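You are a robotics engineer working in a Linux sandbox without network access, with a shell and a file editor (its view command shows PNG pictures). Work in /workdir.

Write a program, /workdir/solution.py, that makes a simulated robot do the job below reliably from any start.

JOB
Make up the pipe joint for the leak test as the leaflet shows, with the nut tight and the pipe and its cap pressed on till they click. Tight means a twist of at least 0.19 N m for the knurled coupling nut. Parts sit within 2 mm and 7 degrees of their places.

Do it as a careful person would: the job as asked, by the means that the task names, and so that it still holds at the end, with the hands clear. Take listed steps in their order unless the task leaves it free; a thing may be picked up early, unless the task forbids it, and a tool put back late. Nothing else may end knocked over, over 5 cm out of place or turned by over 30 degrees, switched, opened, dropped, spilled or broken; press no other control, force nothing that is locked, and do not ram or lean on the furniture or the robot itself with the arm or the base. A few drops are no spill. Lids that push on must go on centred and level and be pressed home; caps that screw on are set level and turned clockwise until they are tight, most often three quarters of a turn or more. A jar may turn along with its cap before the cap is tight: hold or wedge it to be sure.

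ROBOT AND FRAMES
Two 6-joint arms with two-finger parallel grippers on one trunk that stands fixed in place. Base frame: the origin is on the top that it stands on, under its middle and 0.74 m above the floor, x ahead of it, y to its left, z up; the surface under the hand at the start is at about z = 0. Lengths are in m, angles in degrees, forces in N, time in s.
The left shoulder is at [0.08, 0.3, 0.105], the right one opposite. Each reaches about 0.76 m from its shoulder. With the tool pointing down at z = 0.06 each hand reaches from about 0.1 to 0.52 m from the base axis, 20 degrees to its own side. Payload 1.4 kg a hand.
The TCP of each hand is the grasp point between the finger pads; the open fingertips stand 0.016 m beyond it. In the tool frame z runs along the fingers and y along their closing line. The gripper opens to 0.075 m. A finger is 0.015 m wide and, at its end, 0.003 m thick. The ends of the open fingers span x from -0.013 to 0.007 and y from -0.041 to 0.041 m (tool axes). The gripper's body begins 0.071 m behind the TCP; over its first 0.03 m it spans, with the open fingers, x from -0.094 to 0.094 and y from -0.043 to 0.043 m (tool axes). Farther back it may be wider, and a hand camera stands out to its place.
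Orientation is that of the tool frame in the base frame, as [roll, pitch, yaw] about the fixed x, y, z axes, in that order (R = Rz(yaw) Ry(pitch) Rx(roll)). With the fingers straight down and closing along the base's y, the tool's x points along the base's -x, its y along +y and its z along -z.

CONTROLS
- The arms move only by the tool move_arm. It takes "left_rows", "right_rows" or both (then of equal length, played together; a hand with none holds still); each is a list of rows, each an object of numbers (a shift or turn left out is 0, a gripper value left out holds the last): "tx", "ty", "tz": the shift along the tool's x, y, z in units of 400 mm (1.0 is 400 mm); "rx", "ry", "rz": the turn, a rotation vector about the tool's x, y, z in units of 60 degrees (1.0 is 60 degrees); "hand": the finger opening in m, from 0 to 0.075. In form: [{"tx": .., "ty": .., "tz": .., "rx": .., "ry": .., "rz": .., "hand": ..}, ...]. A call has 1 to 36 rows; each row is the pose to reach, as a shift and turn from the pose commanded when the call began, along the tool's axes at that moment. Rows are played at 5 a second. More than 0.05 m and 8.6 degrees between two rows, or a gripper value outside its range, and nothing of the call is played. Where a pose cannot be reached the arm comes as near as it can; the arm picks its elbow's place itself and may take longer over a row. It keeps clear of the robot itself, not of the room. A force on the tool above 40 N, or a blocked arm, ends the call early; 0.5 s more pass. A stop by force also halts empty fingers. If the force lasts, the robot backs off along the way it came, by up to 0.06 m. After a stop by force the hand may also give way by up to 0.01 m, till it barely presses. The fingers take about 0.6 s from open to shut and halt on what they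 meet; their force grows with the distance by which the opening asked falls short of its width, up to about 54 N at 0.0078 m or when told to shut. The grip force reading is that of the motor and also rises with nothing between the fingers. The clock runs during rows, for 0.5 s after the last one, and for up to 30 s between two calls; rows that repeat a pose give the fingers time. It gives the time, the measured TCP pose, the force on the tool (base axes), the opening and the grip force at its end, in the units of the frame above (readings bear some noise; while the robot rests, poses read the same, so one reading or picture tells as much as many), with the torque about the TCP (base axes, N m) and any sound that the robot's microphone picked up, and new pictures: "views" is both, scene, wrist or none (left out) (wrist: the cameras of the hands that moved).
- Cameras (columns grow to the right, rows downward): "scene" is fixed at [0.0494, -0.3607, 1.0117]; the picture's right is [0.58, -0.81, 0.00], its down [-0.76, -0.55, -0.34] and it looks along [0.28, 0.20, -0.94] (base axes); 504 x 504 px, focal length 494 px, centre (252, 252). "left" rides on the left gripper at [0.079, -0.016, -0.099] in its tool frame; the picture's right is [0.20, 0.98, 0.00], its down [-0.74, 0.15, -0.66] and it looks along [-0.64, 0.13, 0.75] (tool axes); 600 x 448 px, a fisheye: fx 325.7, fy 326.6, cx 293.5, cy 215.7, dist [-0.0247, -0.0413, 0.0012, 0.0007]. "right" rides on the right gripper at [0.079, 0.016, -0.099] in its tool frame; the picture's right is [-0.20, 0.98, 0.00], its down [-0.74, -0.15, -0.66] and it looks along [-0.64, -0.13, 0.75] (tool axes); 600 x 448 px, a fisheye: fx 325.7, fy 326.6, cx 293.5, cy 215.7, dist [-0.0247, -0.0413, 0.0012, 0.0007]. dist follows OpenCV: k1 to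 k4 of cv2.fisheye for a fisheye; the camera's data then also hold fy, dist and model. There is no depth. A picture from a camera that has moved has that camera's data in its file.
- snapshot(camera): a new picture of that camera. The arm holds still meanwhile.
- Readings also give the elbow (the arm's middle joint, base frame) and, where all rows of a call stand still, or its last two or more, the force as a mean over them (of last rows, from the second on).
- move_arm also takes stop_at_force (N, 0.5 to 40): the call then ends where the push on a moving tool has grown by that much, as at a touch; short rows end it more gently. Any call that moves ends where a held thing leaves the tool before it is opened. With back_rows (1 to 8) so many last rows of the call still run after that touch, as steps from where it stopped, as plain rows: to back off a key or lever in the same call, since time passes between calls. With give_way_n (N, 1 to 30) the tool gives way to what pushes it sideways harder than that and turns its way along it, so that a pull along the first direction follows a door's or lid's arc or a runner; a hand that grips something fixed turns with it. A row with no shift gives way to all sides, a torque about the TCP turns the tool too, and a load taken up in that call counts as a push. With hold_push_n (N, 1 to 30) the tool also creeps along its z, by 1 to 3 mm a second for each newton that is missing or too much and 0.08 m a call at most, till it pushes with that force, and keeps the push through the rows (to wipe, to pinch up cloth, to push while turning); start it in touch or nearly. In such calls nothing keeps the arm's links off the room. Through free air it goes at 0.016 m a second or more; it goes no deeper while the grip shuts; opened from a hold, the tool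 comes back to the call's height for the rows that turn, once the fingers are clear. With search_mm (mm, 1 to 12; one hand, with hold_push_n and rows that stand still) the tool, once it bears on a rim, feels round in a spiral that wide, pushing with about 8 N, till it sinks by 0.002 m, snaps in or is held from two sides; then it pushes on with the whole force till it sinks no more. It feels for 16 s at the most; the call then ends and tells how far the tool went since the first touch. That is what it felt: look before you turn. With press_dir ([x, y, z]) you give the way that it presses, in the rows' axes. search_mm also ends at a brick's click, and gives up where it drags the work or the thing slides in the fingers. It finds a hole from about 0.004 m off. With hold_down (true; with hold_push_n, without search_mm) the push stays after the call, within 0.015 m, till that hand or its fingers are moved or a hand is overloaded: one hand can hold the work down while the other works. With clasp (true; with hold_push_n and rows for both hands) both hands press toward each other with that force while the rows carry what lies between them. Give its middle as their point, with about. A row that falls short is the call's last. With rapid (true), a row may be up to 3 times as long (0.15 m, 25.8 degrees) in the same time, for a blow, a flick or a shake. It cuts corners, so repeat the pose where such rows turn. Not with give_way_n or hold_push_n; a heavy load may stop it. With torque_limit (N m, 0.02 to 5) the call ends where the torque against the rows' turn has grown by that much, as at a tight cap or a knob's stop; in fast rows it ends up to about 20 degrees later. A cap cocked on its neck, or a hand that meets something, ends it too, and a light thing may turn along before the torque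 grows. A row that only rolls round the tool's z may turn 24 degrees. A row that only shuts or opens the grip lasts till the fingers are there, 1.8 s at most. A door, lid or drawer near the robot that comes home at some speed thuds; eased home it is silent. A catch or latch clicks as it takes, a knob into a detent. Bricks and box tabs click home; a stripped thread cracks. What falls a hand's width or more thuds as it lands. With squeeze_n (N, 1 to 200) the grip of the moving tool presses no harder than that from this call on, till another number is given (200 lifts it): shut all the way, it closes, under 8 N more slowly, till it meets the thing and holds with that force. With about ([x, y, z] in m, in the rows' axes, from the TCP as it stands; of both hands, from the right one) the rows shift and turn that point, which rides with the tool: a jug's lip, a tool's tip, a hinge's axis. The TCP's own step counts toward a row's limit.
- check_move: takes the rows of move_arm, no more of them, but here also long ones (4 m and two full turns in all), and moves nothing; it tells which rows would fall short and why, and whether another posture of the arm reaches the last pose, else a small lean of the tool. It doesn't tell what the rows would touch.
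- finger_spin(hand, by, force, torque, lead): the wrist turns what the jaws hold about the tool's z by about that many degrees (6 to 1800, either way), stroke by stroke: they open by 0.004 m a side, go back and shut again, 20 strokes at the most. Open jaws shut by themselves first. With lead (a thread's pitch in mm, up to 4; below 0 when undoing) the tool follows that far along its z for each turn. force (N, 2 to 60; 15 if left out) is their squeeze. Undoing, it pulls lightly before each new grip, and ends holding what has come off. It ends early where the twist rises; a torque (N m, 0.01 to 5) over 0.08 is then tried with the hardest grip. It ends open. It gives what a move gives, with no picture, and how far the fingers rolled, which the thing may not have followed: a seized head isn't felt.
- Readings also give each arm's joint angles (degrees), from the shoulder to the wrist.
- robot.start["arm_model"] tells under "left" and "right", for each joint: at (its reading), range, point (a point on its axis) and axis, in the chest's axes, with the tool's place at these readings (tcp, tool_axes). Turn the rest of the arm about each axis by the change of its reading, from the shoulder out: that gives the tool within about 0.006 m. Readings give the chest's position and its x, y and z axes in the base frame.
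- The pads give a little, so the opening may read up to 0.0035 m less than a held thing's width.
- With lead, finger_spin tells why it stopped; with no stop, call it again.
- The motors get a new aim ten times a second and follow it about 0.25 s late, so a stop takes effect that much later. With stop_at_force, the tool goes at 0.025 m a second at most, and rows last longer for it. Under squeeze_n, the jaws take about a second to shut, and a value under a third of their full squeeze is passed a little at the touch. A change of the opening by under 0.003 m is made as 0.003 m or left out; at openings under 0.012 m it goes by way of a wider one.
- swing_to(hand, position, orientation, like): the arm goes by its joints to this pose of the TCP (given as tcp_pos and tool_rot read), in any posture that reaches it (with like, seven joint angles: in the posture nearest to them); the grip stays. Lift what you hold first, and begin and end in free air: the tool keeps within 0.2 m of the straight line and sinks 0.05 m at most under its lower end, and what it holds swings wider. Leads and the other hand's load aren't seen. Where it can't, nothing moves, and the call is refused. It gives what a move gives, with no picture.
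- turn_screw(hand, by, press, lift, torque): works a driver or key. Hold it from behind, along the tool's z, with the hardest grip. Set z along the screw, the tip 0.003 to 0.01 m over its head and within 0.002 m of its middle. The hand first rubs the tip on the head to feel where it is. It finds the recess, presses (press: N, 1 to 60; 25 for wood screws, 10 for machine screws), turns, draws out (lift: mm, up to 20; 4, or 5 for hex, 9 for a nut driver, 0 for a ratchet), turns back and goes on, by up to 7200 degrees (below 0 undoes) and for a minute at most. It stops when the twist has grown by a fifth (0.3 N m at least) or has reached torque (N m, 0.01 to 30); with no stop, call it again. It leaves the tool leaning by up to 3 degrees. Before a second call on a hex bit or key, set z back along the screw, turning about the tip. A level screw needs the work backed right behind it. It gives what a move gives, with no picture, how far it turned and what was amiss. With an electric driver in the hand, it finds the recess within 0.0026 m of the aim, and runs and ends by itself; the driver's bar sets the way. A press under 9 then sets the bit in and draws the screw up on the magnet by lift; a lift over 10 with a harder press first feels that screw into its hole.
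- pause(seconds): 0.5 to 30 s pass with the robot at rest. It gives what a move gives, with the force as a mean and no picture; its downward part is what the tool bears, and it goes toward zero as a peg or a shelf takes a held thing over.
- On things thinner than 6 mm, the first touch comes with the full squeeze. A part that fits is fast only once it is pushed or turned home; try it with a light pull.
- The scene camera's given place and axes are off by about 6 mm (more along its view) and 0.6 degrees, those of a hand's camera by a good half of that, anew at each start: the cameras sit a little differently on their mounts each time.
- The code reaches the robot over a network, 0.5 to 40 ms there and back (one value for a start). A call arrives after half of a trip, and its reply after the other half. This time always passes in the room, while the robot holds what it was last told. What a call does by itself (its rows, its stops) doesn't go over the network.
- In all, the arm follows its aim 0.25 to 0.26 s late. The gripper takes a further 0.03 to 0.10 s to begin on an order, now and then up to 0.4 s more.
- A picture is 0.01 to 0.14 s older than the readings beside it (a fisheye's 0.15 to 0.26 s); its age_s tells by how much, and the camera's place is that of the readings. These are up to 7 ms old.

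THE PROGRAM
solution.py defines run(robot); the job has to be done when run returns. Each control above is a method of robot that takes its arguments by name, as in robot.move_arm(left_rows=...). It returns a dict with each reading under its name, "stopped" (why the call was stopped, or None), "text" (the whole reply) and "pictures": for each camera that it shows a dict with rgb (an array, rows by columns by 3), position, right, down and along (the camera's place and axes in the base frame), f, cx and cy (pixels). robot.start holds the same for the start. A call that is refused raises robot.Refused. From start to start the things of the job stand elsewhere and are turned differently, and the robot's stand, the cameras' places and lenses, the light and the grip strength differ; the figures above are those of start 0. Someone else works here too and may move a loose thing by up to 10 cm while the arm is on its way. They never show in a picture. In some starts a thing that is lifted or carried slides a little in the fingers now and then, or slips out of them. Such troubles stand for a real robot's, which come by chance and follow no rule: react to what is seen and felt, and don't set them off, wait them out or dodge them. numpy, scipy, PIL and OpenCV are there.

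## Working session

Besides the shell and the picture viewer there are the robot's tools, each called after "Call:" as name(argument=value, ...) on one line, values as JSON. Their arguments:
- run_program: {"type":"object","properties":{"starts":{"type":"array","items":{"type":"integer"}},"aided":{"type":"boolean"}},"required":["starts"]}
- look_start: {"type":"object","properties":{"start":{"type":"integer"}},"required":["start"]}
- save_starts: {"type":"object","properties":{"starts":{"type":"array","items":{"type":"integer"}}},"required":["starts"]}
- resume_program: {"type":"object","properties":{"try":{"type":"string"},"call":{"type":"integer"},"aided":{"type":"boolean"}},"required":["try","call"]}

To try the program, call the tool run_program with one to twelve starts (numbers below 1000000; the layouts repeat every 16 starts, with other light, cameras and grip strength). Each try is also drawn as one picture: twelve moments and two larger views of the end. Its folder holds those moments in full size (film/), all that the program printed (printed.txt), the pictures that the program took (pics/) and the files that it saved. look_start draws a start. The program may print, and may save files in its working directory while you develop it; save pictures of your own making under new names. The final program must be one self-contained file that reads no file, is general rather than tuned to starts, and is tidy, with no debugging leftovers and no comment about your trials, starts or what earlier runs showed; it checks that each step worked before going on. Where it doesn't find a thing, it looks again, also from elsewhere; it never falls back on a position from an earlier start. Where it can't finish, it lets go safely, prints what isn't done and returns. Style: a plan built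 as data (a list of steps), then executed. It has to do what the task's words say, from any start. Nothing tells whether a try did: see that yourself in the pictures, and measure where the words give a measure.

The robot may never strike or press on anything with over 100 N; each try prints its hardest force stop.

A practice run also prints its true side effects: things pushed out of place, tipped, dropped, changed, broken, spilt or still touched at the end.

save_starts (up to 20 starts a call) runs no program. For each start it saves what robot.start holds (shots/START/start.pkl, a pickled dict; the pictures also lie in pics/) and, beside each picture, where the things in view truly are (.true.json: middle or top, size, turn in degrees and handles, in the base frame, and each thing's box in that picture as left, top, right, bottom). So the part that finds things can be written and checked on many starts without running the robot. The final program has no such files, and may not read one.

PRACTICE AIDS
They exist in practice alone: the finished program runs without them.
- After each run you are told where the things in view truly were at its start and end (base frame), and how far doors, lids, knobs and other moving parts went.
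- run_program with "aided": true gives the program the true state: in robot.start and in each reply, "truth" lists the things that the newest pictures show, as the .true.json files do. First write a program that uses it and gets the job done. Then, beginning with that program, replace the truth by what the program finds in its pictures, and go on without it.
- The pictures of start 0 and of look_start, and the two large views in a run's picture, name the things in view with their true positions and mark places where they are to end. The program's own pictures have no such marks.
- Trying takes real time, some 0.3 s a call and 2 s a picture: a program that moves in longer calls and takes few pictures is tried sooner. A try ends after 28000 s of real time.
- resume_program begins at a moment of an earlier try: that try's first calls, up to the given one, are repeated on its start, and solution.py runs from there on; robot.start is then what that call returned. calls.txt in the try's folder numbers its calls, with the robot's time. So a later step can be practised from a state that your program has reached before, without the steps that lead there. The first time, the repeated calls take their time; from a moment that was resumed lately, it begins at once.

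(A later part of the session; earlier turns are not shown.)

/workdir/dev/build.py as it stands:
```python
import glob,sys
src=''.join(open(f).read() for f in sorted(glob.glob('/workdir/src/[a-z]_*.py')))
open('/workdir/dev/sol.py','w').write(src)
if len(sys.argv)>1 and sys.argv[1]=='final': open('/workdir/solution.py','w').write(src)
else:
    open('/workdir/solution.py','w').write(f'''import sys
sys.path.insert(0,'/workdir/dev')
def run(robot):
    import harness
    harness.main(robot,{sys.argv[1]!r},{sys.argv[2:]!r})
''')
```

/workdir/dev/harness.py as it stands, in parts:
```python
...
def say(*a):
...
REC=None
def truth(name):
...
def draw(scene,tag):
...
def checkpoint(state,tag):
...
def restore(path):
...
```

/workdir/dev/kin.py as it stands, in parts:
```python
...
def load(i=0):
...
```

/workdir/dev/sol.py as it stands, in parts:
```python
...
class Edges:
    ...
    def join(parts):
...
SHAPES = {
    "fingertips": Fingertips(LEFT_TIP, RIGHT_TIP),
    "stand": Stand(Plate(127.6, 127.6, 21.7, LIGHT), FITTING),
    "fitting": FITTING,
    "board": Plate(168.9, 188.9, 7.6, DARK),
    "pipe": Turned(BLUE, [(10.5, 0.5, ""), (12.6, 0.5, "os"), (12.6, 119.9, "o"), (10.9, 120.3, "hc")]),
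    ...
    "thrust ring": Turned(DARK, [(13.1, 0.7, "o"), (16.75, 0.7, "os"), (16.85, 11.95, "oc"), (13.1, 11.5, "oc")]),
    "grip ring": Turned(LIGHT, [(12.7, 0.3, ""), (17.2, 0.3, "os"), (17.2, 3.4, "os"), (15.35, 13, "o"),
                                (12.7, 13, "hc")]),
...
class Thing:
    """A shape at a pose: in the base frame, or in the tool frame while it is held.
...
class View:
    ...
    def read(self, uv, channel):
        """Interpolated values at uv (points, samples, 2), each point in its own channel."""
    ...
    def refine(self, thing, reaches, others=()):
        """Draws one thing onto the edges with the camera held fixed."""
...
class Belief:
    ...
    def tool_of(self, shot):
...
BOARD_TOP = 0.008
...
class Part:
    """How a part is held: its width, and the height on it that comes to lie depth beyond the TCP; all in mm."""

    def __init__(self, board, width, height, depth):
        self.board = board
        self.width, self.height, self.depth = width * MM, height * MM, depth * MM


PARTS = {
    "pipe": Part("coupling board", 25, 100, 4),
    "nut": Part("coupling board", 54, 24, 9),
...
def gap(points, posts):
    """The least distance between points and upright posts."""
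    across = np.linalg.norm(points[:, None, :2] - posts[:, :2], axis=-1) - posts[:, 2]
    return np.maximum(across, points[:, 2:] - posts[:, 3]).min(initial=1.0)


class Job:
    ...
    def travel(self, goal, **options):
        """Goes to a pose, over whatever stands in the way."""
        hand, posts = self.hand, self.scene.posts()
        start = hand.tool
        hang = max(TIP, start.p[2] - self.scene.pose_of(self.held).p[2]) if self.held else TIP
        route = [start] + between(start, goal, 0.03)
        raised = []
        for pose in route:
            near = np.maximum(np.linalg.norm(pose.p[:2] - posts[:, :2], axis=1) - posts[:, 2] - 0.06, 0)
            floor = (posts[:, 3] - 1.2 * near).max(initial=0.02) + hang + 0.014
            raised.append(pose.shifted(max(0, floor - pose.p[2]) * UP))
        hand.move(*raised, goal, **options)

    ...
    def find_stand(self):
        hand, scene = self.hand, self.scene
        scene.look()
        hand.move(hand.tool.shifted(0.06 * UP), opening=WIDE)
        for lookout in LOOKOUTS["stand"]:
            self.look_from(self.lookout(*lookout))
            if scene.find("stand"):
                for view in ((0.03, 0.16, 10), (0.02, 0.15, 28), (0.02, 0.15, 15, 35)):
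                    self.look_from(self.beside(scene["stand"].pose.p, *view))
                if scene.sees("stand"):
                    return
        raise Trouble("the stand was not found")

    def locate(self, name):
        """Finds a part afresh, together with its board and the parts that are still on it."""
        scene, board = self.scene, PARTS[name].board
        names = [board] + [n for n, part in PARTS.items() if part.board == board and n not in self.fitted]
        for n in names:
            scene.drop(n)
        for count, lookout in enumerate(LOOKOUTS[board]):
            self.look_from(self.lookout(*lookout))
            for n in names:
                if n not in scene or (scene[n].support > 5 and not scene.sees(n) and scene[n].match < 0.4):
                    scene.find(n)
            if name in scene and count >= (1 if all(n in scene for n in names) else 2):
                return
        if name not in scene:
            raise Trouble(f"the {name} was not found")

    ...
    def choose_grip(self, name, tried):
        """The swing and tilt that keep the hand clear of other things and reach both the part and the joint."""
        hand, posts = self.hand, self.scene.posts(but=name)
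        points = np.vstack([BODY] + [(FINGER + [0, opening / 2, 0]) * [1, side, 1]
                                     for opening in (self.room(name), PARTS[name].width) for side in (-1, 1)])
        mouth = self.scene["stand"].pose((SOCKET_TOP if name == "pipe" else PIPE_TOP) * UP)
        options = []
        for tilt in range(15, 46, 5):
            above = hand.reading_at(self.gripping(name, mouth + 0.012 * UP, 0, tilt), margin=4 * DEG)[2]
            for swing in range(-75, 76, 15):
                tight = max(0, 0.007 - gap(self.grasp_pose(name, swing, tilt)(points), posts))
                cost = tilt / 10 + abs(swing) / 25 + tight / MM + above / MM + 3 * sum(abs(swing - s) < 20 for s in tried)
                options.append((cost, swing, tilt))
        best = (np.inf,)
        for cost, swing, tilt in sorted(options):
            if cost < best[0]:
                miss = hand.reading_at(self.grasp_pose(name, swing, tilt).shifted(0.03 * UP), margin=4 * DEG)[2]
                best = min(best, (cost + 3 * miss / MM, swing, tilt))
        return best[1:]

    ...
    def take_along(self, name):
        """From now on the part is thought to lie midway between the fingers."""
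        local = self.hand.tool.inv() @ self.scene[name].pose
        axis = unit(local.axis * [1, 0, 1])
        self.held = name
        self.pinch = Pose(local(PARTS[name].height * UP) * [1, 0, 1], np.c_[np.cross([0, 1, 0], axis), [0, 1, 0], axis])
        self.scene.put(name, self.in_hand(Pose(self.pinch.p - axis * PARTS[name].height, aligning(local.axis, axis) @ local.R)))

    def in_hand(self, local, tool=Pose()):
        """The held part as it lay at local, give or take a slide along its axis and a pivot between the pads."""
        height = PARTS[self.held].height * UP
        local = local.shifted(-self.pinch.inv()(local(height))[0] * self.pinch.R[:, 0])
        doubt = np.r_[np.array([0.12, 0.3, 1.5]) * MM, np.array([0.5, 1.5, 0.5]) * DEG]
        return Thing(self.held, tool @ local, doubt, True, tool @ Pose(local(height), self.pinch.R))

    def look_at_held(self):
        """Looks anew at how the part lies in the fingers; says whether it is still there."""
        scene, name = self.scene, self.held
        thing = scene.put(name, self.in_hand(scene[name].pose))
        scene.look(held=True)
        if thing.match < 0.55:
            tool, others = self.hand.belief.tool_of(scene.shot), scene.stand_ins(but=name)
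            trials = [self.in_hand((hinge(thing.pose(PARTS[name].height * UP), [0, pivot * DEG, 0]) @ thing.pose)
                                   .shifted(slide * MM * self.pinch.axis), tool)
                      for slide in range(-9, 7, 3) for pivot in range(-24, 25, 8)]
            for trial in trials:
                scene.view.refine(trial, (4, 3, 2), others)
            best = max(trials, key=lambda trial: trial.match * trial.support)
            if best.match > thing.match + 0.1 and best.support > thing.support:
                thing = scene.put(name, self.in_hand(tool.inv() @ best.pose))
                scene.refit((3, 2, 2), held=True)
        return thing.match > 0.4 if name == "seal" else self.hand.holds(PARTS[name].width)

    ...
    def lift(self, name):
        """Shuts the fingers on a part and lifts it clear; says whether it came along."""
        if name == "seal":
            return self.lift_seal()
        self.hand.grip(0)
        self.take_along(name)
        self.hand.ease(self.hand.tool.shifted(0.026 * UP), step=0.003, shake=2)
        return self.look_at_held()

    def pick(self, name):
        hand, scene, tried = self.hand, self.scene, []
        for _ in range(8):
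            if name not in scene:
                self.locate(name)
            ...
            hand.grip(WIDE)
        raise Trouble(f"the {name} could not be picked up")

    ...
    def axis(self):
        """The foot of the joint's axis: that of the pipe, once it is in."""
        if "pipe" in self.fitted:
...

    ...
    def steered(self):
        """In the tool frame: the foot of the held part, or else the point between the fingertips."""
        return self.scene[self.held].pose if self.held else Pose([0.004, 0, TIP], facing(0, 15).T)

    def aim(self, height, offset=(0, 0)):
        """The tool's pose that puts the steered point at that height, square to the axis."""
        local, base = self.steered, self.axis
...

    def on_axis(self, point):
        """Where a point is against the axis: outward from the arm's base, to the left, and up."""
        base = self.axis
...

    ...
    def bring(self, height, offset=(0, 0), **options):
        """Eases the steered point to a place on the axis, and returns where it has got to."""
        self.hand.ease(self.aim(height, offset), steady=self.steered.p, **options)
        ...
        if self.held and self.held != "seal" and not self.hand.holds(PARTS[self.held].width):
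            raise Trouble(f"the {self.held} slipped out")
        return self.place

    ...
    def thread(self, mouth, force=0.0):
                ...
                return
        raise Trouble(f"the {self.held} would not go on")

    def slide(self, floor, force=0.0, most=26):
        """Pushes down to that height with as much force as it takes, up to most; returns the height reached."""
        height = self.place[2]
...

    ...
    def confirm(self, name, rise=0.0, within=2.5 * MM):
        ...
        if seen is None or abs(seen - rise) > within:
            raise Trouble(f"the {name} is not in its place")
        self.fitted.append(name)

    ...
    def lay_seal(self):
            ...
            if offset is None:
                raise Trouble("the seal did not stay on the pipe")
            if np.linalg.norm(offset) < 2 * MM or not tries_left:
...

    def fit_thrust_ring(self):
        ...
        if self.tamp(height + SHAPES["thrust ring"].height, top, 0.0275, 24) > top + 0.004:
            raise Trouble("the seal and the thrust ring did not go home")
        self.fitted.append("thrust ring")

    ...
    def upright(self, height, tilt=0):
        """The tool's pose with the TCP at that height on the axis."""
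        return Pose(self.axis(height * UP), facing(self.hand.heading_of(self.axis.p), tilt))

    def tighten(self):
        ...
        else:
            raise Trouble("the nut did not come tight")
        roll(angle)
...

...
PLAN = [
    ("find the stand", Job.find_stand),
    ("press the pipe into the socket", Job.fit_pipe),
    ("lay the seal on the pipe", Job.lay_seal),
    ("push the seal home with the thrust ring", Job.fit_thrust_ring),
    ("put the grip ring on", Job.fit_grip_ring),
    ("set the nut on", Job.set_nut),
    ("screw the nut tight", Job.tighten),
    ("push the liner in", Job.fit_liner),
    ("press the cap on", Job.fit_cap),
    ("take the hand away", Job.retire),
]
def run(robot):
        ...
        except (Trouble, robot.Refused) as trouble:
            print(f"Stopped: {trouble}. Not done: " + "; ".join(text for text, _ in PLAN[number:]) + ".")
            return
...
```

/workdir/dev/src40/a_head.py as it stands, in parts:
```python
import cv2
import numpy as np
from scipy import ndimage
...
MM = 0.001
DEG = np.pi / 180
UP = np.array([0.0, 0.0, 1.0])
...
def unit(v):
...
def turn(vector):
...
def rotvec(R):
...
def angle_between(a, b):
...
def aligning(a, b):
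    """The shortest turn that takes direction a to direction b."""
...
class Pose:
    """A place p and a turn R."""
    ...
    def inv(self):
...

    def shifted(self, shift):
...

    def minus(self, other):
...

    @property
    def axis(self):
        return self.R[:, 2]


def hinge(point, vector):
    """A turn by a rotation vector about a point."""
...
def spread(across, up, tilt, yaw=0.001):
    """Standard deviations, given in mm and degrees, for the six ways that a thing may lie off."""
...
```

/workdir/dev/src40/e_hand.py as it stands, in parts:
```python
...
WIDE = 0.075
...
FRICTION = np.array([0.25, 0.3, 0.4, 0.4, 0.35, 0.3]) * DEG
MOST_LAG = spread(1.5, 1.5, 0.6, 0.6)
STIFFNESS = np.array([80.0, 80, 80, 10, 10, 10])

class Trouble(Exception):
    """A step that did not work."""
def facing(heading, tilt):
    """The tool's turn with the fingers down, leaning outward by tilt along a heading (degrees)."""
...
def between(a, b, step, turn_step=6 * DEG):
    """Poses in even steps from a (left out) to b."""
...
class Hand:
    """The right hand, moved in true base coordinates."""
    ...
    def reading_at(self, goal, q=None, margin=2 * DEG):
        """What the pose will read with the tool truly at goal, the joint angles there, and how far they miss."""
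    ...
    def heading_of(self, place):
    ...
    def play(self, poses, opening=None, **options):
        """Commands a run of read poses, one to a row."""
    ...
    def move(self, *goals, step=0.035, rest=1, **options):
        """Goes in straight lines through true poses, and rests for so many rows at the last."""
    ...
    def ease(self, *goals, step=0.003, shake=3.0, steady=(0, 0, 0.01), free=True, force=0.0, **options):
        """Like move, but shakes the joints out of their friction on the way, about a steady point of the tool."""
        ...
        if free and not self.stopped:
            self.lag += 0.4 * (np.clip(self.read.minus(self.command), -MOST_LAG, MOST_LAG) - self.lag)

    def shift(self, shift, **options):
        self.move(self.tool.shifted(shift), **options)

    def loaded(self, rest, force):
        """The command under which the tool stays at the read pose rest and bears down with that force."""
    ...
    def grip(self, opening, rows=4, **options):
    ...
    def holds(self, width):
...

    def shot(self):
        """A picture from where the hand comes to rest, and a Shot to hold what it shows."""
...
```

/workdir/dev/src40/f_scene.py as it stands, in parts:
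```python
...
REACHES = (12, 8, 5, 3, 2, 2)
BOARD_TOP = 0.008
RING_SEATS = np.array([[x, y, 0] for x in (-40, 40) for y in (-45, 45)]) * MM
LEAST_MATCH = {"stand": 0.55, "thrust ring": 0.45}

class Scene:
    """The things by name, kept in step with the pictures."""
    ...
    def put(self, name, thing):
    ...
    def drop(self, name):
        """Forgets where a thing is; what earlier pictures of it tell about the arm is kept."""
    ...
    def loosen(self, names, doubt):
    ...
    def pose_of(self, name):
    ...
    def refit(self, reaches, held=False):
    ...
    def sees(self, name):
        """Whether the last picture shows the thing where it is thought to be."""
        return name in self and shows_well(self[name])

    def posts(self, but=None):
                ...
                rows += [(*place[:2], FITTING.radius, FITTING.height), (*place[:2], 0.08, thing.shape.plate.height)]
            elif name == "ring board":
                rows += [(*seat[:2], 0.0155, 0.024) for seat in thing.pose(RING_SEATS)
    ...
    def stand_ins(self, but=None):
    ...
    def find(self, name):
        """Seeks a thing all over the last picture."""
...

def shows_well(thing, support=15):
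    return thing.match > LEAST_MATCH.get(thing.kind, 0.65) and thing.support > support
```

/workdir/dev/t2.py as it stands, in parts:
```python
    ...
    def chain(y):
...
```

```bash
cd /workdir; cat > src/g_job.py <<'EOF'


# ---------------------------------------------------------------- finding the parts and picking them up

class Part:
    """How a part is held: its width, and the height on it that comes to lie depth beyond the TCP; all in mm."""

    def __init__(self, board, width, height, depth):
        self.board = board
        self.width, self.height, self.depth = width * MM, height * MM, depth * MM


PARTS = {
    "pipe": Part("coupling board", 25, 100, 4),
    "nut": Part("coupling board", 54, 24, 9),
    "cap": Part("coupling board", 38.8, 22, 5),
    "seal": Part("ring board", 34, 3, 4.5),
    "grip ring": Part("ring board", 34.4, 2, 5),
    "liner": Part("ring board", 24.4, 26, 11),
    "thrust ring": Part("ring board", 33.7, 6, 14),
}
# Where the hand goes to look: heading, distance from the arm's base, height and tilt.
LOOKOUTS = {
    "stand": [(17, 0.22, 0.2, 12), (-5, 0.22, 0.2, 12), (40, 0.24, 0.2, 12), (15, 0.3, 0.2, 20)],
    "ring board": [(51, 0.31, 0.2, 15), (58, 0.35, 0.18, 18), (43, 0.36, 0.19, 18), (68, 0.3, 0.2, 15),
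                   (33, 0.3, 0.2, 15), (50, 0.44, 0.18, 28), (50, 0.22, 0.2, 12)],
    "coupling board": [(-28, 0.23, 0.2, 12), (-36, 0.26, 0.2, 15), (-18, 0.27, 0.2, 15), (-50, 0.25, 0.2, 15),
                       (-5, 0.24, 0.2, 12), (-28, 0.36, 0.2, 22)],
}
SOCKET_TOP, PIPE_TOP = 0.085, 0.160
FLOORS = np.array([0, SHAPES["board"].height, SHAPES["stand"].plate.height])
SEAL_PINCH = 0.0328
# Points on a finger and on the gripper's body, in the tool frame.
TIP = 0.018
FINGER = np.array([(x, y, z) for z, back, y in ((18, -13, 3), (8, -20, 5), (-2, -26, 7), (-12, -33, 9), (-40, -48, 25))
                   for x in np.linspace(back, 7, 4) for y in (0, y)]) * MM
BODY = np.array([(x, y, -71) for x in np.linspace(-94, 94, 11) for y in (-43, -15, 15, 43)]) * MM


def gap(points, posts):
    """The least distance between points and upright posts."""
    across = np.linalg.norm(points[:, None, :2] - posts[:, :2], axis=-1) - posts[:, 2]
    return np.maximum(across, points[:, 2:] - posts[:, 3]).min(initial=1.0)


class Picker:
    """Finds parts, picks them up and carries them."""

    def __init__(self, robot):
        self.hand = Hand(robot)
        self.scene = Scene(self.hand)
        self.done = []  # the steps done, each named after its thing
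        self.held = self.pinch = self.source = None
        self.left_at = {}  # where the hand was when a part left it

    # ---- getting about

    def raised(self, poses):
        """The poses, each lifted till the hand and what it holds are clear of all that stands near it."""
        posts = self.scene.posts()
        hang = max(TIP, self.hand.tool.p[2] - self.scene.pose_of(self.held).p[2]) if self.held else TIP
        for pose in poses:
            near = np.maximum(np.linalg.norm(pose.p[:2] - posts[:, :2], axis=1) - posts[:, 2] - 0.1, 0)
            floor = (posts[:, 3] - 1.2 * near).max(initial=0.02) + hang + 0.014
            yield pose.shifted(max(0, floor - pose.p[2]) * UP)

    def travel(self, goal):
        """Goes to a pose, over whatever stands in the way."""
        start = self.hand.tool
        self.hand.move(*self.raised([start] + between(start, goal, 0.03)), goal)

    def lookout(self, heading, distance, height, tilt):
        base = self.hand.chain.points[0] * [1, 1, 0]
        return Pose(base + turn(heading * DEG * UP) @ [distance, 0, height], facing(heading, tilt))

    def beside(self, place, back, height, tilt, swing=0):
        heading = self.hand.heading_of(place) + swing
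        return Pose(place * [1, 1, 0] + turn(heading * DEG * UP) @ [-back, 0, height], facing(heading, tilt))

    def look_from(self, goal):
        self.travel(*self.raised([goal]))
        self.scene.look()

    # ---- finding

    def search(self, name, views):
        """Seeks a part from one view after another, and takes a closer look at what it finds."""
        scene = self.scene
        for view in views:
            self.look_from(view)
            if scene.find(name):
                self.look_from(self.beside(scene[name].pose.p, 0.03, 0.17, 15))
                if scene.sees(name) or scene.find(name):
                    return True
        return False

    def survey(self, name):
        """Finds a part's board afresh, with all that is still on it; says whether the part is among that."""
        scene, board = self.scene, PARTS[name].board
        names = [board] + [n for n, part in PARTS.items() if part.board == board and n not in self.done]
        for n in names:
            scene.drop(n)
        for count, lookout in enumerate(LOOKOUTS[board]):
            self.look_from(self.lookout(*lookout))
            for n in names:
                if n not in scene or (scene[n].support > 5 and scene[n].match < 0.4):
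                    scene.find(n)
            if name in scene and count >= (1 if all(n in scene for n in names) else 2):
                break
        return name in scene

    def locate(self, name):
        """Looks for a part where it left the hand, then on its board, then everywhere else."""
        near = [self.beside(self.left_at[name], back, 0.2, 12, swing)
                for back, swing in ((0.05, 0), (0.05, 35), (0.05, -35), (-0.03, 0))] if name in self.left_at else []
        elsewhere = [self.lookout(*lookout) for place, lookouts in LOOKOUTS.items() if place != PARTS[name].board
                     for lookout in lookouts[:4]]
        if not (self.search(name, near) or self.survey(name) or self.search(name, elsewhere)):
            raise Trouble(f"the {name} was not found")

    # ---- picking up

    def gripping(self, name, foot, swing, tilt):
        """The tool's pose for holding a part that stands at foot, with the fingertips clear of what it stands on."""
        part = PARTS[name]
        R = facing(self.hand.heading_of(foot) + swing, tilt)
        pose = Pose(foot + part.height * UP - part.depth * R[:, 2], R)
        floor = FLOORS[FLOORS < foot[2] + 0.004].max(initial=0) + (1.2 if name == "seal" else 2) * MM
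        return pose.shifted(max(0, floor - pose(FINGER)[:, 2].min()) * UP)

    def grasp_pose(self, name, swing, tilt):
        return self.gripping(name, self.scene[name].pose.p, swing, tilt)

    def room(self, name):
        return min(WIDE, PARTS[name].width + 0.014)

    def choose_grip(self, name, tried):
        """The swing and tilt that keep the hand clear of other things and reach both the part and the joint."""
        hand, posts = self.hand, self.scene.posts(but=name)
        points = np.vstack([BODY] + [(FINGER + [0, opening / 2, 0]) * [1, side, 1]
                                     for opening in (self.room(name), PARTS[name].width) for side in (-1, 1)])
        mouth = self.scene["stand"].pose((SOCKET_TOP if name == "pipe" else PIPE_TOP) * UP)
        options = []
        for tilt in range(15, 46, 5):
            above = hand.reading_at(self.gripping(name, mouth + 0.012 * UP, 0, tilt), margin=4 * DEG)[2]
            for swing in range(-75, 76, 15):
                tight = max(0, 0.007 - gap(self.grasp_pose(name, swing, tilt)(points), posts))
                cost = tilt / 10 + abs(swing) / 25 + tight / MM + above / MM + 3 * sum(abs(swing - s) < 20 for s in tried)
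                options.append((cost, swing, tilt))
        best = (np.inf,)
        for cost, swing, tilt in sorted(options):
            if cost < best[0]:
                miss = hand.reading_at(self.grasp_pose(name, swing, tilt).shifted(0.03 * UP), margin=4 * DEG)[2]
                best = min(best, (cost + 3 * miss / MM, swing, tilt))
        return best[1:]

    def straddle(self, name, swing, tilt):
        """Brings the open fingers down around a part; says whether it is between them."""
        hand, scene = self.hand, self.scene
        top = scene[name].shape.height - PARTS[name].height + 0.02
        self.travel(self.grasp_pose(name, swing, tilt).shifted((top + 0.02) * UP))
        scene.look()
        if not scene.sees(name):
            return False
        hand.ease(self.grasp_pose(name, swing, tilt).shifted(top * UP), step=0.008, opening=self.room(name))
        scene.look()
        for within in (0.8, 0.8, 1.2, 1.8, 2.5):
            if not scene.sees(name):
                return False
            hand.ease(self.grasp_pose(name, swing, tilt), step=0.004)
            scene.look()
            miss = self.grasp_pose(name, swing, tilt).minus(hand.tool)
            if np.abs(miss[:3] * [1, 1, 0.7]).max() < within * MM:
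                return scene.sees(name)
        return False

    def take_along(self, name):
        """From now on the part is thought to lie midway between the fingers."""
        local = self.hand.tool.inv() @ self.scene[name].pose
        axis = unit(local.axis * [1, 0, 1])
        self.held = name
        self.pinch = Pose(local(PARTS[name].height * UP) * [1, 0, 1], np.c_[np.cross([0, 1, 0], axis), [0, 1, 0], axis])
        foot = Pose(self.pinch.p - axis * PARTS[name].height, aligning(local.axis, axis) @ local.R)
        self.scene.put(name, self.in_hand(foot))

    def in_hand(self, local, tool=Pose()):
        """The held part as it lay at local, give or take a slide along its axis and a pivot between the pads."""
        height = PARTS[self.held].height * UP
        local = local.shifted(-self.pinch.inv()(local(height))[0] * self.pinch.R[:, 0])
        doubt = np.r_[np.array([0.12, 0.3, 1.5]) * MM, np.array([0.5, 1.5, 0.5]) * DEG]
        return Thing(self.held, tool @ local, doubt, True, tool @ Pose(local(height), self.pinch.R))

    def look_at_held(self):
        """Looks anew at how the part lies in the fingers; says whether it is still there."""
        scene, name = self.scene, self.held
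        thing = scene.put(name, self.in_hand(scene[name].pose))
        scene.look(held=True)
        if thing.match < 0.55:
            tool, others = self.hand.belief.tool_of(scene.shot), scene.stand_ins(but=name)
            trials = [self.in_hand((hinge(thing.pose(PARTS[name].height * UP), [0, pivot * DEG, 0]) @ thing.pose)
                                   .shifted(slide * MM * self.pinch.axis), tool)
                      for slide in range(-9, 7, 3) for pivot in range(-24, 25, 8)]
            for trial in trials:
                scene.view.refine(trial, (4, 3, 2), others)
            best = max(trials, key=lambda trial: trial.match * trial.support)
            if best.match > thing.match + 0.1 and best.support > thing.support:
                thing = scene.put(name, self.in_hand(tool.inv() @ best.pose))
                scene.refit((3, 2, 2), held=True)
        return thing.match > 0.4 if name == "seal" else self.hand.holds(PARTS[name].width)

    def pinch_seal(self):
        """Pinches the soft seal just so far that it does not clamp a peg inside it."""
        hand = self.hand
        hand.grip(0.031)
        pegged = hand.squeeze > 5
        pinch = hand.opening + 0.4 * MM if pegged else SEAL_PINCH
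        for _ in range(8):
            hand.grip(0.0375, rows=2)
            hand.grip(pinch, rows=3)
            if 0.45 < hand.squeeze < 1.9 or not pegged:
                break
            pinch += 0.2 * MM * np.sign(hand.squeeze - 1)

    def lift_seal(self):
        """Draws the seal up; lowers it again if it has slid towards the fingertips."""
        hand = self.hand
        self.pinch_seal()
        self.take_along("seal")
        low = hand.command
        hand.play(between(low, low.shifted(0.022 * UP), 0.002) + [low.shifted(0.022 * UP)])
        if not hand.stopped and self.look_at_held() and self.scene["seal"].pose(PARTS["seal"].height * UP)[2] < 0.01:
            return True
        hand.play(between(hand.command, low, 0.004))
        return False

    def lift(self, name):
        """Shuts the fingers on a part and lifts it clear; says whether it came along."""
        hand = self.hand
        self.source = hand.tool
        if name == "seal":
            return self.lift_seal()
        hand.grip(0)
        if not hand.holds(PARTS[name].width):
            return False
        self.take_along(name)
        hand.ease(hand.tool.shifted(0.026 * UP), step=0.003, shake=2)
        return self.look_at_held()

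    def pick(self, name):
        hand, scene, tried = self.hand, self.scene, []
        for _ in range(6):
            if name not in scene:
                self.locate(name)
            swing, tilt = self.choose_grip(name, tried)
            if self.straddle(name, swing, tilt):
                scene.loosen([n for n in scene.things if n not in self.done + [name]], spread(2, 0.5, 0.2, 1))
                if self.lift(name):
                    return
            tried.append(swing)
            self.held = None
            scene.drop(name)
            hand.grip(self.room(name))
            hand.move(hand.tool.shifted(0.03 * UP), step=0.01)
            hand.grip(WIDE)
        raise Trouble(f"the {name} could not be picked up")

    def let_go(self):
        name, self.held = self.held, None
        self.left_at[name] = self.hand.tool.p
        self.hand.grip(min(WIDE, PARTS[name].width + 0.012))
        self.scene.drop(name)

    def put_back(self):
        """Sets the held part down where it came from."""
        self.travel(self.source.shifted(0.026 * UP))
        self.hand.ease(self.source.shifted(MM * UP), free=False)
        self.let_go()
EOF
cat > src/h_joint.py <<'EOF'


# ---------------------------------------------------------------- making up the joint

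class Seat:
    """How a part goes on. Heights are those of its foot over the table (mm), forces are in N.

    It enters at mouth, leaves the fingers at release and ends at home. A tight fit needs force from the start;
    no push is harder than most. The fingertips, opened by tips, can push on its face (mm over its foot).
    """

    def __init__(self, mouth, release, home, face, tips, force=0, most=26, clicks=False, covers=None):
        self.mouth, self.release, self.home, self.face, self.tips = np.array([mouth, release, home, face, tips]) * MM
        self.force, self.most, self.clicks, self.covers = force, most, clicks, covers


SEATS = {
    "pipe": Seat(85, 42, 40, face=120, tips=21, most=4, clicks=True),
    "thrust ring": Seat(159, 87, 75, face=12, tips=27.5, force=10),
    "grip ring": Seat(160, 92, 87, face=13, tips=27.5, most=12),
    "nut": Seat(160, 76, 76, face=42, tips=29, most=8, covers="grip ring"),
    "liner": Seat(160, 144, 136.5, face=27, tips=17, force=10),
    "cap": Seat(162, 140, 138, face=34, tips=20, most=4, clicks=True, covers="liner"),
}
SEAL_ON_RIM, NUT_DOWN = 0.1587, 0.067
# The twist on the nut as the motors read it (N m); that includes the joints' friction.
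TIGHT = 0.45
# Where a part is tried against its mouth: outward from the arm's base, and to the left.
PECKS = np.array([(0, 0), (0, 0), (0.9, 0), (-0.9, 0), (0, 0.8), (0, -0.8), (1.8, 0), (-1.8, 0), (0.9, 0.8),
                  (-0.9, -0.8), (0.9, -0.8), (-0.9, 0.8)]) * MM


class Job(Picker):
    def __init__(self, robot):
        super().__init__(robot)
        self.heights = {}  # how high the parts that are on the joint stand

    # ---- steering along the joint's axis

    @property
    def axis(self):
        """The foot of the joint's axis: that of the pipe, once it is in."""
        if "pipe" in self.done:
            return self.scene["pipe"].pose @ Pose(-SEATS["pipe"].home * UP)
        return self.scene["stand"].pose

    @property
    def steered(self):
        """In the tool frame: the foot of the held part, or else the point between the fingertips."""
        return self.scene[self.held].pose if self.held else Pose([0.004, 0, TIP], facing(0, 15).T)

    def aim(self, height, offset=(0, 0)):
        """The tool's pose that puts the steered point at that height, square to the axis."""
        local, base = self.steered, self.axis
        heading = self.hand.heading_of(base.p)
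        R = facing(heading, np.degrees(np.arctan2(-local.axis[0], -local.axis[2])))
        R = aligning(R @ local.axis, base.axis) @ R
        return Pose(base(height * UP) + turn(heading * DEG * UP) @ [*offset, 0] - R @ local.p, R)

    def upright(self, height, tilt=0):
        """The tool's pose with the TCP at that height on the axis."""
        return Pose(self.axis(height * UP), facing(self.hand.heading_of(self.axis.p), tilt))

    def on_axis(self, point):
        """Where a point is against the axis: outward from the arm's base, to the left, and up."""
        base = self.axis
        height = (point - base.p) @ base.axis
        return turn(-self.hand.heading_of(base.p) * DEG * UP) @ (point - base(height * UP)) + height * UP

    @property
    def place(self):
        return self.on_axis(self.hand.tool(self.steered.p))

    def bring(self, height, offset=(0, 0), **options):
        """Eases the steered point to a place on the axis, and returns where it has got to."""
        self.hand.ease(self.aim(height, offset), steady=self.steered.p, **options)
        self.scene.look()
        if self.held and self.held != "seal" and not self.hand.holds(PARTS[self.held].width):
            raise Trouble(f"the {self.held} slipped out")
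        return self.place

    def hover(self, height, offset=(0, 0), within=0.5 * MM):
        for _ in range(4):
            if np.linalg.norm(self.bring(height, offset)[:2] - offset) < within:
                break

    # ---- setting on

    def check_held(self):
        if not self.look_at_held():
            raise Trouble(f"the {self.held} slipped out")

    def fetch(self, name, height):
        """Picks a part up and carries it to that height over the joint."""
        if self.held not in (None, name):
            self.put_back()
        if not self.held:
            self.pick(name)
        self.hand.sounds = ""
        self.travel(self.aim(height))
        self.check_held()
        if self.scene["pipe" if "pipe" in self.done else "stand"].match < 0.2:
            self.done.remove("stand")
            raise Trouble("the stand is not where it was")

    def thread(self):
        """Feels the held part into its mouth."""
        seat = SEATS[self.held]
        for count, offset in enumerate(PECKS):
            if count % 3 == 1:
                self.hand.move(self.aim(seat.mouth + 0.012), step=0.005)
                self.check_held()
            self.hover(seat.mouth + 0.003, offset)
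            place = self.bring(seat.mouth - 0.006, offset, step=0.0015, free=False)
            if place[2] > seat.mouth - 0.003 and seat.force:
                place = self.bring(seat.mouth - 0.006, offset, step=0.0015, free=False, force=14)
            if place[2] < seat.mouth - 0.003:
                return
        raise Trouble(f"the {self.held} would not go on")

    def slide(self, floor, force, most):
        """Pushes down to that height with as much force as it takes, up to most; returns the height reached."""
        height = self.place[2]
        while height > floor + MM and force <= most:
            goal = max(floor, height - 0.016)
            height, before = self.bring(goal, shake=2.5, free=False, force=force)[2], height
            force = force + 4 if before - height < (before - goal) / 2 else max(0.0, min(force + 2, self.hand.force[2]))
        self.bring(height, free=False)
        return height

    def press(self):
        """Presses the held part down ever harder, till it clicks."""
        hand, rest = self.hand, self.hand.read
        for force in (3, 6, 10, 15, 20, 25, 30, 34):
            pressing = hand.loaded(rest, force)
            hand.play(between(hand.command, pressing, 0.003, 1 * DEG) + [pressing])
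            rest = Pose(np.r_[rest.p[:2], hand.read.p[2]], rest.R)
            if hand.clicked:
                break
        hand.play(between(hand.command, rest, 0.005, 2 * DEG))

    def set_on(self, name):
        """Takes a part that is threaded on down to its seat, or near it, and lets it go."""
        seat = SEATS[name]
        self.heights[name] = self.place[2]
        self.scene.drop(seat.covers)
        self.heights[name] = self.slide(seat.release, seat.force, seat.most)
        if seat.clicks:
            self.press()
        self.let_go()
        if seat.force:
            self.tamp(name)

    def tamp(self, name):
        """Pushes a part that is on the joint home with the fingertips."""
        seat = SEATS[name]
        self.hover(self.heights[name] + seat.face + 0.005, within=0.8 * MM)
        self.hand.grip(seat.tips)
        height = self.slide(seat.home + seat.face, 8, seat.most)
        if seat.clicks:
            self.press()
        self.hand.move(self.aim(height + 0.006), step=0.003)
        self.hand.grip(0.05)
        self.heights[name] = height - seat.face

    # ---- checking

    def view_joint(self, height):
        self.look_from(self.beside(self.scene["stand"].pose.p, 0.03, height, 15))

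    def measure(self, name, low, high):
        """Looks for a part on the axis between two heights; returns how high it stands, or None."""
        scene, base = self.scene, self.scene["stand"].pose
        scene.drop(name)
        self.heights.pop(name, None)
        self.view_joint(max(0.2, high + SHAPES[name].height + 0.025))
        others = scene.stand_ins()
        fits = [Thing(name, base @ Pose(height * UP), spread(0.3, 3, 0.5)) for height in np.arange(low, high, 0.003)]
        for fit in fits:
            scene.view.refine(fit, (4, 3, 2), others)
        best = max(fits, key=lambda fit: fit.match * fit.support)
        if best.match > 0.45:
            thing = scene.put(name, Thing(name, base @ Pose(base.inv()(best.pose.p) * UP), spread(0.3, 1.5, 0.4)))
            scene.refit((3, 2, 2))
            self.heights[name] = base.inv()(thing.pose.p)[2]
        return self.heights.get(name)

    def confirm(self, name, home):
        height = self.measure(name, home, home + 0.016)
        if height is None or abs(height - home) > 2.5 * MM:
            raise Trouble(f"the {name} is not in its place")

    def push_again(self, name):
        """If an earlier try left the part on the joint, pushes it home and says so."""
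        seat = SEATS[name]
        if not self.held and name in self.left_at and name not in self.heights:
            self.measure(name, seat.home, seat.mouth)
        if name not in self.heights:
            return False
        self.travel(self.aim(self.heights[name] + seat.face + 0.015))
        self.tamp(name)
        return True

    def seal_offset(self):
        """How far off the axis the seal lies on the pipe's rim, by a new picture; None if it is not there."""
        seal = self.scene.put("seal", Thing("seal", self.axis @ Pose(SEAL_ON_RIM * UP), spread(2, 0.4, 5)))
        self.scene.look()
        if seal.match > 0.45 and angle_between(seal.pose.axis, UP) < 10:
            return self.on_axis(seal.pose(PARTS["seal"].height * UP))[:2]
        self.scene.drop("seal")

    def sees_seal_on_rim(self):
        self.view_joint(0.2)
        return self.seal_offset() is not None

    # ---- the steps

    def find_stand(self, name):
        hand, scene = self.hand, self.scene
        if not self.held:
            scene.look()
            hand.move(hand.tool.shifted(0.06 * UP), opening=WIDE)
        built = {n: scene[name].pose.inv() @ scene[n].pose for n in self.done if n in scene and name in scene}
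        for n in [name, *built]:
            scene.drop(n)
        for lookout in LOOKOUTS[name]:
            self.look_from(self.lookout(*lookout))
            if scene.find(name):
                for n, local in built.items():
                    scene.put(n, Thing(n, scene[name].pose @ local, spread(3, 0.5, 0.4)))
                for view in ((0.03, 0.16, 10), (0.02, 0.15, 28), (0.02, 0.15, 15, 35)):
                    self.look_from(self.beside(scene[name].pose.p, *view))
                if scene.sees(name):
                    return
        raise Trouble("the stand was not found")

    def fit(self, name):
        seat = SEATS[name]
        if not self.push_again(name):
            self.fetch(name, seat.mouth + 0.015)
            self.thread()
            self.set_on(name)
        if seat.clicks and not self.hand.clicked:
            raise Trouble(f"the {name} did not click")
        self.confirm(name, seat.home)

    def lay_seal(self, name):
        """Lays the seal on the pipe's rim, and takes it by its sides again if it lies off centre."""
        if not self.held and name in self.left_at and self.sees_seal_on_rim():
            return
        self.fetch(name, PIPE_TOP + 0.015)
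        for tries_left in (2, 1, 0):
            self.hover(PIPE_TOP + 0.002, within=0.9 * MM)
            self.bring(SEAL_ON_RIM - 0.3 * MM, step=0.0015, free=False)
            self.let_go()
            offset = self.seal_offset()
            if offset is None or np.linalg.norm(offset) < 2 * MM or not tries_left:
                break
            self.hand.grip(SEAL_PINCH - MM)
            self.take_along(name)
        if not self.sees_seal_on_rim():
            raise Trouble("the seal did not stay on the pipe")

    def drive_seal(self, name):
        """Pushes the seal over the pipe's rim with the thrust ring, and both down into the socket."""
        if not self.push_again(name):
            self.fetch(name, PIPE_TOP + 0.02)
            offset = self.on_axis(self.scene["seal"].pose(PARTS["seal"].height * UP))[:2] if "seal" in self.scene else np.zeros(2)
            self.scene.drop("seal")
            for force in (22, 26, 30, 32):
                self.hover(PIPE_TOP + 0.007, offset)
                self.bring(PIPE_TOP + 0.004, offset, step=0.0015, free=False)
                height = self.bring(PIPE_TOP + 0.002, offset / 2, shake=2.5, free=False, force=force)[2]
                if height < PIPE_TOP + 0.001:
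                    break
            if height > PIPE_TOP - 0.004:
                self.thread()
            self.set_on(name)
        if self.heights[name] > SEATS[name].home + 0.004:
            raise Trouble("the seal and the thrust ring did not go home")

    def roll(self, middle, angle, push=0.0):
        """Rolls the tool to an angle from its middle pose, bearing down a little; returns the angle read."""
        hand = self.hand
        start = rotvec((middle.inv() @ hand.command).R)[2] / DEG
        angles = np.linspace(start, angle, int(abs(angle - start) / 8) + 2)[1:]
        hand.play([middle @ Pose(push * UP, turn(a * DEG * UP)) for a in np.r_[angles, angle]])
        return rotvec((middle.inv() @ hand.read).R)[2] / DEG

    def tighten(self, _):
        """Turns the nut clockwise, stroke by stroke, till the twist has risen."""
        hand = self.hand
        hand.move(self.upright(0.185, 12), self.upright(0.13, 5), self.upright(0.107), step=0.015, opening=WIDE)
        self.scene.look()
        hand.ease(self.upright(0.107))
        middle, stiff, tight = hand.command, 0, False
        for _ in range(12):
            hand.grip(0.066, rows=2)
            aim = angle = self.roll(middle, -80)
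            hand.grip(0, rows=3)
            while aim < 75 and not tight:
                aim += 4 if hand.torque[2] > 0.14 or stiff else 20
                angle = self.roll(middle, aim, 0.004)
                stiff += hand.torque[2] > 0.3
                tight = hand.torque[2] >= TIGHT or stiff >= 7
            if tight:
                break
        self.roll(middle, angle)
        hand.grip(WIDE)
        self.roll(middle, 0)
        hand.move(self.upright(0.13, 5), self.upright(0.185, 12), step=0.015)
        if not tight:
            raise Trouble("the nut did not come tight")
        self.confirm("nut", NUT_DOWN)

    def retire(self, _=None):
        """Takes the hand away, empty."""
        if self.held:
            self.put_back()
        self.travel(*self.raised([self.lookout(-22, 0.24, 0.23, 15)]))

    def recover(self):
        """After a trouble: leaves a part that is on the joint there, and gives up one that has gone."""
        if self.held and (self.held in self.heights or not self.look_at_held()):
            self.let_go()
        if not self.held:
            self.hand.grip(WIDE)


# ---------------------------------------------------------------- the plan

Step = namedtuple("Step", "name action text")
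PLAN = [
    Step("stand", Job.find_stand, "find the stand"),
    Step("pipe", Job.fit, "press the pipe into the socket till it clicks"),
    Step("seal", Job.lay_seal, "lay the seal on the pipe"),
    Step("thrust ring", Job.drive_seal, "push the seal home with the thrust ring"),
    Step("grip ring", Job.fit, "put the grip ring on"),
    Step("nut", Job.fit, "set the nut on"),
    Step("tight nut", Job.tighten, "screw the nut tight"),
    Step("liner", Job.fit, "push the liner into the pipe"),
    Step("cap", Job.fit, "press the cap on till it clicks"),
    Step("hand", Job.retire, "take the hand away"),
]
TRIES = 4


def execute(job, plan):
    """Does the first step that is not done, again and again; returns the steps that are left."""
    failures = Counter()
    while True:
        left = [step for step in plan if step.name not in job.done]
        if not left or failures[left[0].name] == TRIES:
            return left
        step = left[0]
        try:
            step.action(job, step.name)
            job.done.append(step.name)
        except (Trouble, job.hand.robot.Refused) as trouble:
            print(f"Trouble with the step '{step.text}': {trouble}.")
            failures[step.name] += 1
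            job.recover()


def run(robot):
    job = Job(robot)
    left = execute(job, PLAN)
    if left:
        job.retire()
        print("Not done: " + "; ".join(step.text for step in left) + ".")
    else:
        print("The joint is made up: pipe and cap have clicked, and the nut is tight.")
EOF
python - <<'EOF'
import re
p='/workdir/src/a_head.py';s=open(p).read()
s=s.replace('import cv2\n','''"""Makes up the pipe joint with the right hand, guided by that hand's camera.

Known shapes are fitted to the edges in each picture; one least-squares fit over all pictures gives both
the things' poses and the arm's errors. PLAN, at the end, lists the steps.
"""
from collections import Counter, namedtuple

import cv2
''',1);open(p,'w').write(s)
p='/workdir/src/e_hand.py';s=open(p).read()
s=s.replace("MOST_LAG = spread(1.5, 1.5, 0.6, 0.6)\n","# The most that one move adds to the reckoned lag of the tool behind its command.\nLAG_STEP = spread(1, 1, 0.4, 0.4)\n")
s=s.replace("self.lag += 0.4 * (np.clip(self.read.minus(self.command), -MOST_LAG, MOST_LAG) - self.lag)",
"change = np.clip(0.4 * (self.read.minus(self.command) - self.lag), -LAG_STEP, LAG_STEP)\n            self.lag = np.clip(self.lag + change, -6 * LAG_STEP, 6 * LAG_STEP)")
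s=s.replace('''    def shift(self, shift, **options):
        self.move(self.tool.shifted(shift), **options)

''','')
s=s.replace('''    def shot(self):''','''    @property
    def clicked(self):
        return "snap" in self.sounds or "click" in self.sounds

    def shot(self):''')
open(p,'w').write(s)
p='/workdir/src/f_scene.py';s=open(p).read()
s=s.replace("BOARD_TOP = 0.008\n","")
s=s.replace("return name in self and shows_well(self[name])","return name in self and self[name].match > 0.45 and self[name].support > 15")
s=s.replace("def shows_well(thing, support=15):","def shows_well(thing, support):")
open(p,'w').write(s)
EOF
cat > dev/j.py <<'EOF'
"""Runs the plan with logging: j.go FIRST LAST [checkpoint]"""
from harness import *
import harness as H, sol
SHORT={'pipe':'marked pipe','nut':'knurled coupling nut','cap':'push-on cap','liner':'pipe liner','seal':'rubber seal'}
def tt(name):
    t=H.REC.truth.get(SHORT.get(name,name))
    return '' if t is None else 'T(%.0f %.0f z%.0f t%d y%.0f)'%(t['centre'][0]*1e3,t['centre'][1]*1e3,t['foot_top_z'][0]*1e3,t['tilt'],t['yaw'])
JOB=None;NOW=[]
STEP={3:['seal','thrust ring'],7:['liner'],2:['seal']}
def hook():
    if hasattr(Scene,'_hooked'): return
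    Scene._hooked=True
    look=Scene.look
    def look2(sc,*a,**k):
        look(sc,*a,**k);j=JOB
        extra=''
        if j and j.held and j.held in sc and 'stand' in sc and ('pipe' in sc or 'pipe' not in j.done):
            l=sc[j.held].pose
            extra='HELD %s loc %s tilt %.1f foot %s %s'%(j.held,l(PARTS[j.held].height*UP)*1e3,angle_between(sc.pose_of(j.held).axis,UP),j.place*1e3,tt(j.held))
        elif j and 'pipe' in j.done and 'pipe' in sc and np.linalg.norm(j.place[:2])<0.01: extra='TIPS %s'%(j.place*1e3)+' '.join(n[:4]+tt(n) for n in PARTS if n!='pipe' and n in NOW)
        say('    look',' '.join(f'{n[:6]}:{t.match:.2f}/{t.support:.0f}' for n,t in sc.things.items() if t.support>3 and t.kind!='board' and (not (j and j.held) or n in (j.held,'pipe') or j.held=='pipe' and n=='stand')),extra)
        draw(sc,'')
    Scene.look=look2
    def wrap(cls,name):
        f=getattr(cls,name)
        def g(s,*a,**k):
            r=f(s,*a,**k);say('  >',name,*[x for x in a if isinstance(x,(str,int,float))],'->',r if not isinstance(r,Pose) else '');return r
        setattr(cls,name,g)
    f0=Job.seal_offset
    def sor(s):
        r=f0(s);say('  > seal_on_rim',None if r is None else r*1e3,tt('seal'));return r
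    Job.seal_offset=sor
    for n in ('find',): wrap(Scene,n)
    for n in ('choose_grip','straddle','press','pick','slide','thread','measure','tamp','lift','search','survey'): wrap(Job,n)
def start(robot,cp=None):
    global JOB
    hook()
    JOB=restore(cp) if cp else Job(robot)
    return JOB
def logged(k,step):
    def action(job,name):
        say('=====',k,step.text,'lag',job.hand.lag*U);NOW[:]=STEP.get(k,[])
        try: step.action(job,name)
        except Trouble as e:
            say('TROUBLE',e);raise
        job.done.append(name);say('   ',*[n+tt(n) for n in job.done[-2:]]);checkpoint(job,str(k));job.done.pop()
    return step._replace(action=action)
def go(robot,first='0',last='99',cp=None):
    job=start(robot,cp)
    left=execute(job,[logged(k,s) for k,s in enumerate(PLAN) if k<=int(last)])
    if left: job.retire();print('Not done',[s.name for s in left])
EOF
sed -i '/hasattr(state/d' dev/harness.py
python dev/build.py j.go 0 99; cd dev; python -c "import j"; python -m pyflakes sol.py 2>&1 | head
```

```text
python3.13: No module named pyflakes
```

```bash
cd /workdir; python - <<'EOF'
p='/workdir/src/h_joint.py';s=open(p).read()
a=s.index("        built = {n:");b=s.index("                for view in ((0.03, 0.16, 10)")
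s=s[:a]+'''        for n in [name, *self.done]:
            scene.drop(n)
        for lookout in LOOKOUTS[name]:
            self.look_from(self.lookout(*lookout))
            if scene.find(name):
                if "pipe" in self.done:
                    scene.put("pipe", Thing("pipe", scene[name].pose @ Pose(SEATS["pipe"].home * UP), spread(3, 0.5, 0.4)))
'''+s[b:]
open(p,'w').write(s)
p='/workdir/src/g_job.py';s=open(p).read()
s=s.replace('''        for pose in poses:
            near =''','''        lowest = 0.02 if "stand" in self.scene else PIPE_TOP if "pipe" in self.done else SOCKET_TOP
        for pose in poses:
            near =''').replace("max(initial=0.02) + hang","max(initial=lowest) + hang")
open(p,'w').write(s)
import json
for k in (0,5):
    d=json.load(open(f'/workdir/shots/{k}/pics/000_scene.true.json'))
    d=d if isinstance(d,list) else d.get('things',d)
    for t in d: print(t['name'],t['centre'],t.get('foot_top_z'),t['size'])
EOF
python dev/build.py j.go 0 99
```

```text
fitting stand [0.38, -0.2, 0.043] [0.0, 0.085] [0.13, 0.156, 0.085]
rubber seal [0.35, 0.04, 0.023] [0.02, 0.025] [0.034, 0.034, 0.005]
thrust ring [0.382, 0.107, 0.014] [0.008, 0.02] [0.034, 0.034, 0.012]
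grip ring [0.44, 0.04, 0.023] [0.016, 0.029] [0.035, 0.035, 0.013]
pipe liner [0.44, 0.12, 0.022] [0.008, 0.035] [0.025, 0.025, 0.027]
marked pipe [0.434, -0.521, 0.068] [0.008, 0.128] [0.025, 0.025, 0.12]
knurled coupling nut [0.346, -0.444, 0.029] [0.008, 0.05] [0.054, 0.054, 0.042]
push-on cap [0.436, -0.44, 0.031] [0.008, 0.054] [0.039, 0.039, 0.046]
coupling board [0.385, -0.48, 0.014] [0.0, 0.028] [0.17, 0.19, 0.028]
pipe joint leaflet [0.62, -0.204, 0.133] [0.0, 0.265] [0.42, 0.193, 0.265]
ring board [0.395, 0.08, 0.012] [0.0, 0.024] [0.17, 0.19, 0.024]
fitting stand [0.38, -0.2, 0.043] [0.0, 0.085] [0.13, 0.156, 0.085]
rubber seal [0.35, 0.04, 0.023] [0.02, 0.025] [0.034, 0.034, 0.005]
thrust ring [0.35, 0.12, 0.022] [0.016, 0.028] [0.034, 0.034, 0.012]
grip ring [0.44, 0.04, 0.023] [0.016, 0.029] [0.035, 0.035, 0.013]
pipe liner [0.41, 0.091, 0.022] [0.008, 0.035] [0.025, 0.025, 0.027]
marked pipe [0.438, -0.526, 0.068] [0.008, 0.128] [0.025, 0.025, 0.12]
knurled coupling nut [0.339, -0.529, 0.029] [0.008, 0.05] [0.054, 0.054, 0.042]
push-on cap [0.396, -0.445, 0.031] [0.008, 0.054] [0.039, 0.039, 0.046]
coupling board [0.385, -0.489, 0.014] [0.0, 0.028] [0.17, 0.19, 0.028]
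ring board [0.395, 0.08, 0.012] [0.0, 0.024] [0.17, 0.19, 0.024]
```

```bash
cd /workdir; python - <<'EOF'
p='/workdir/src/g_job.py';s=open(p).read()
s=s.replace('''FLOORS = np.array([0, SHAPES["board"].height, SHAPES["stand"].plate.height])
''','''BOARD_TOP, PLATE_TOP = SHAPES["board"].height, SHAPES["stand"].plate.height
''')
s=s.replace('''        floor = FLOORS[FLOORS < foot[2] + 0.004].max(initial=0) + (1.2 if name == "seal" else 2) * MM
        return pose.shifted(max(0, floor - pose(FINGER)[:, 2].min()) * UP)
''','''        on_stand = np.linalg.norm((foot - self.scene["stand"].pose.p)[:2]) < 0.08 and foot[2] > PLATE_TOP - 0.005
        floor = PLATE_TOP if on_stand else BOARD_TOP if foot[2] > BOARD_TOP / 2 else 0
        return pose.shifted(max(0, floor + (1.6 if name == "seal" else 2.4) * MM - pose(FINGER)[:, 2].min()) * UP)
''')
open(p,'w').write(s)
EOF
python dev/build.py j.go 0 99; cp dev/sol.py dev/sol46.py
```

```text
(no output)
```

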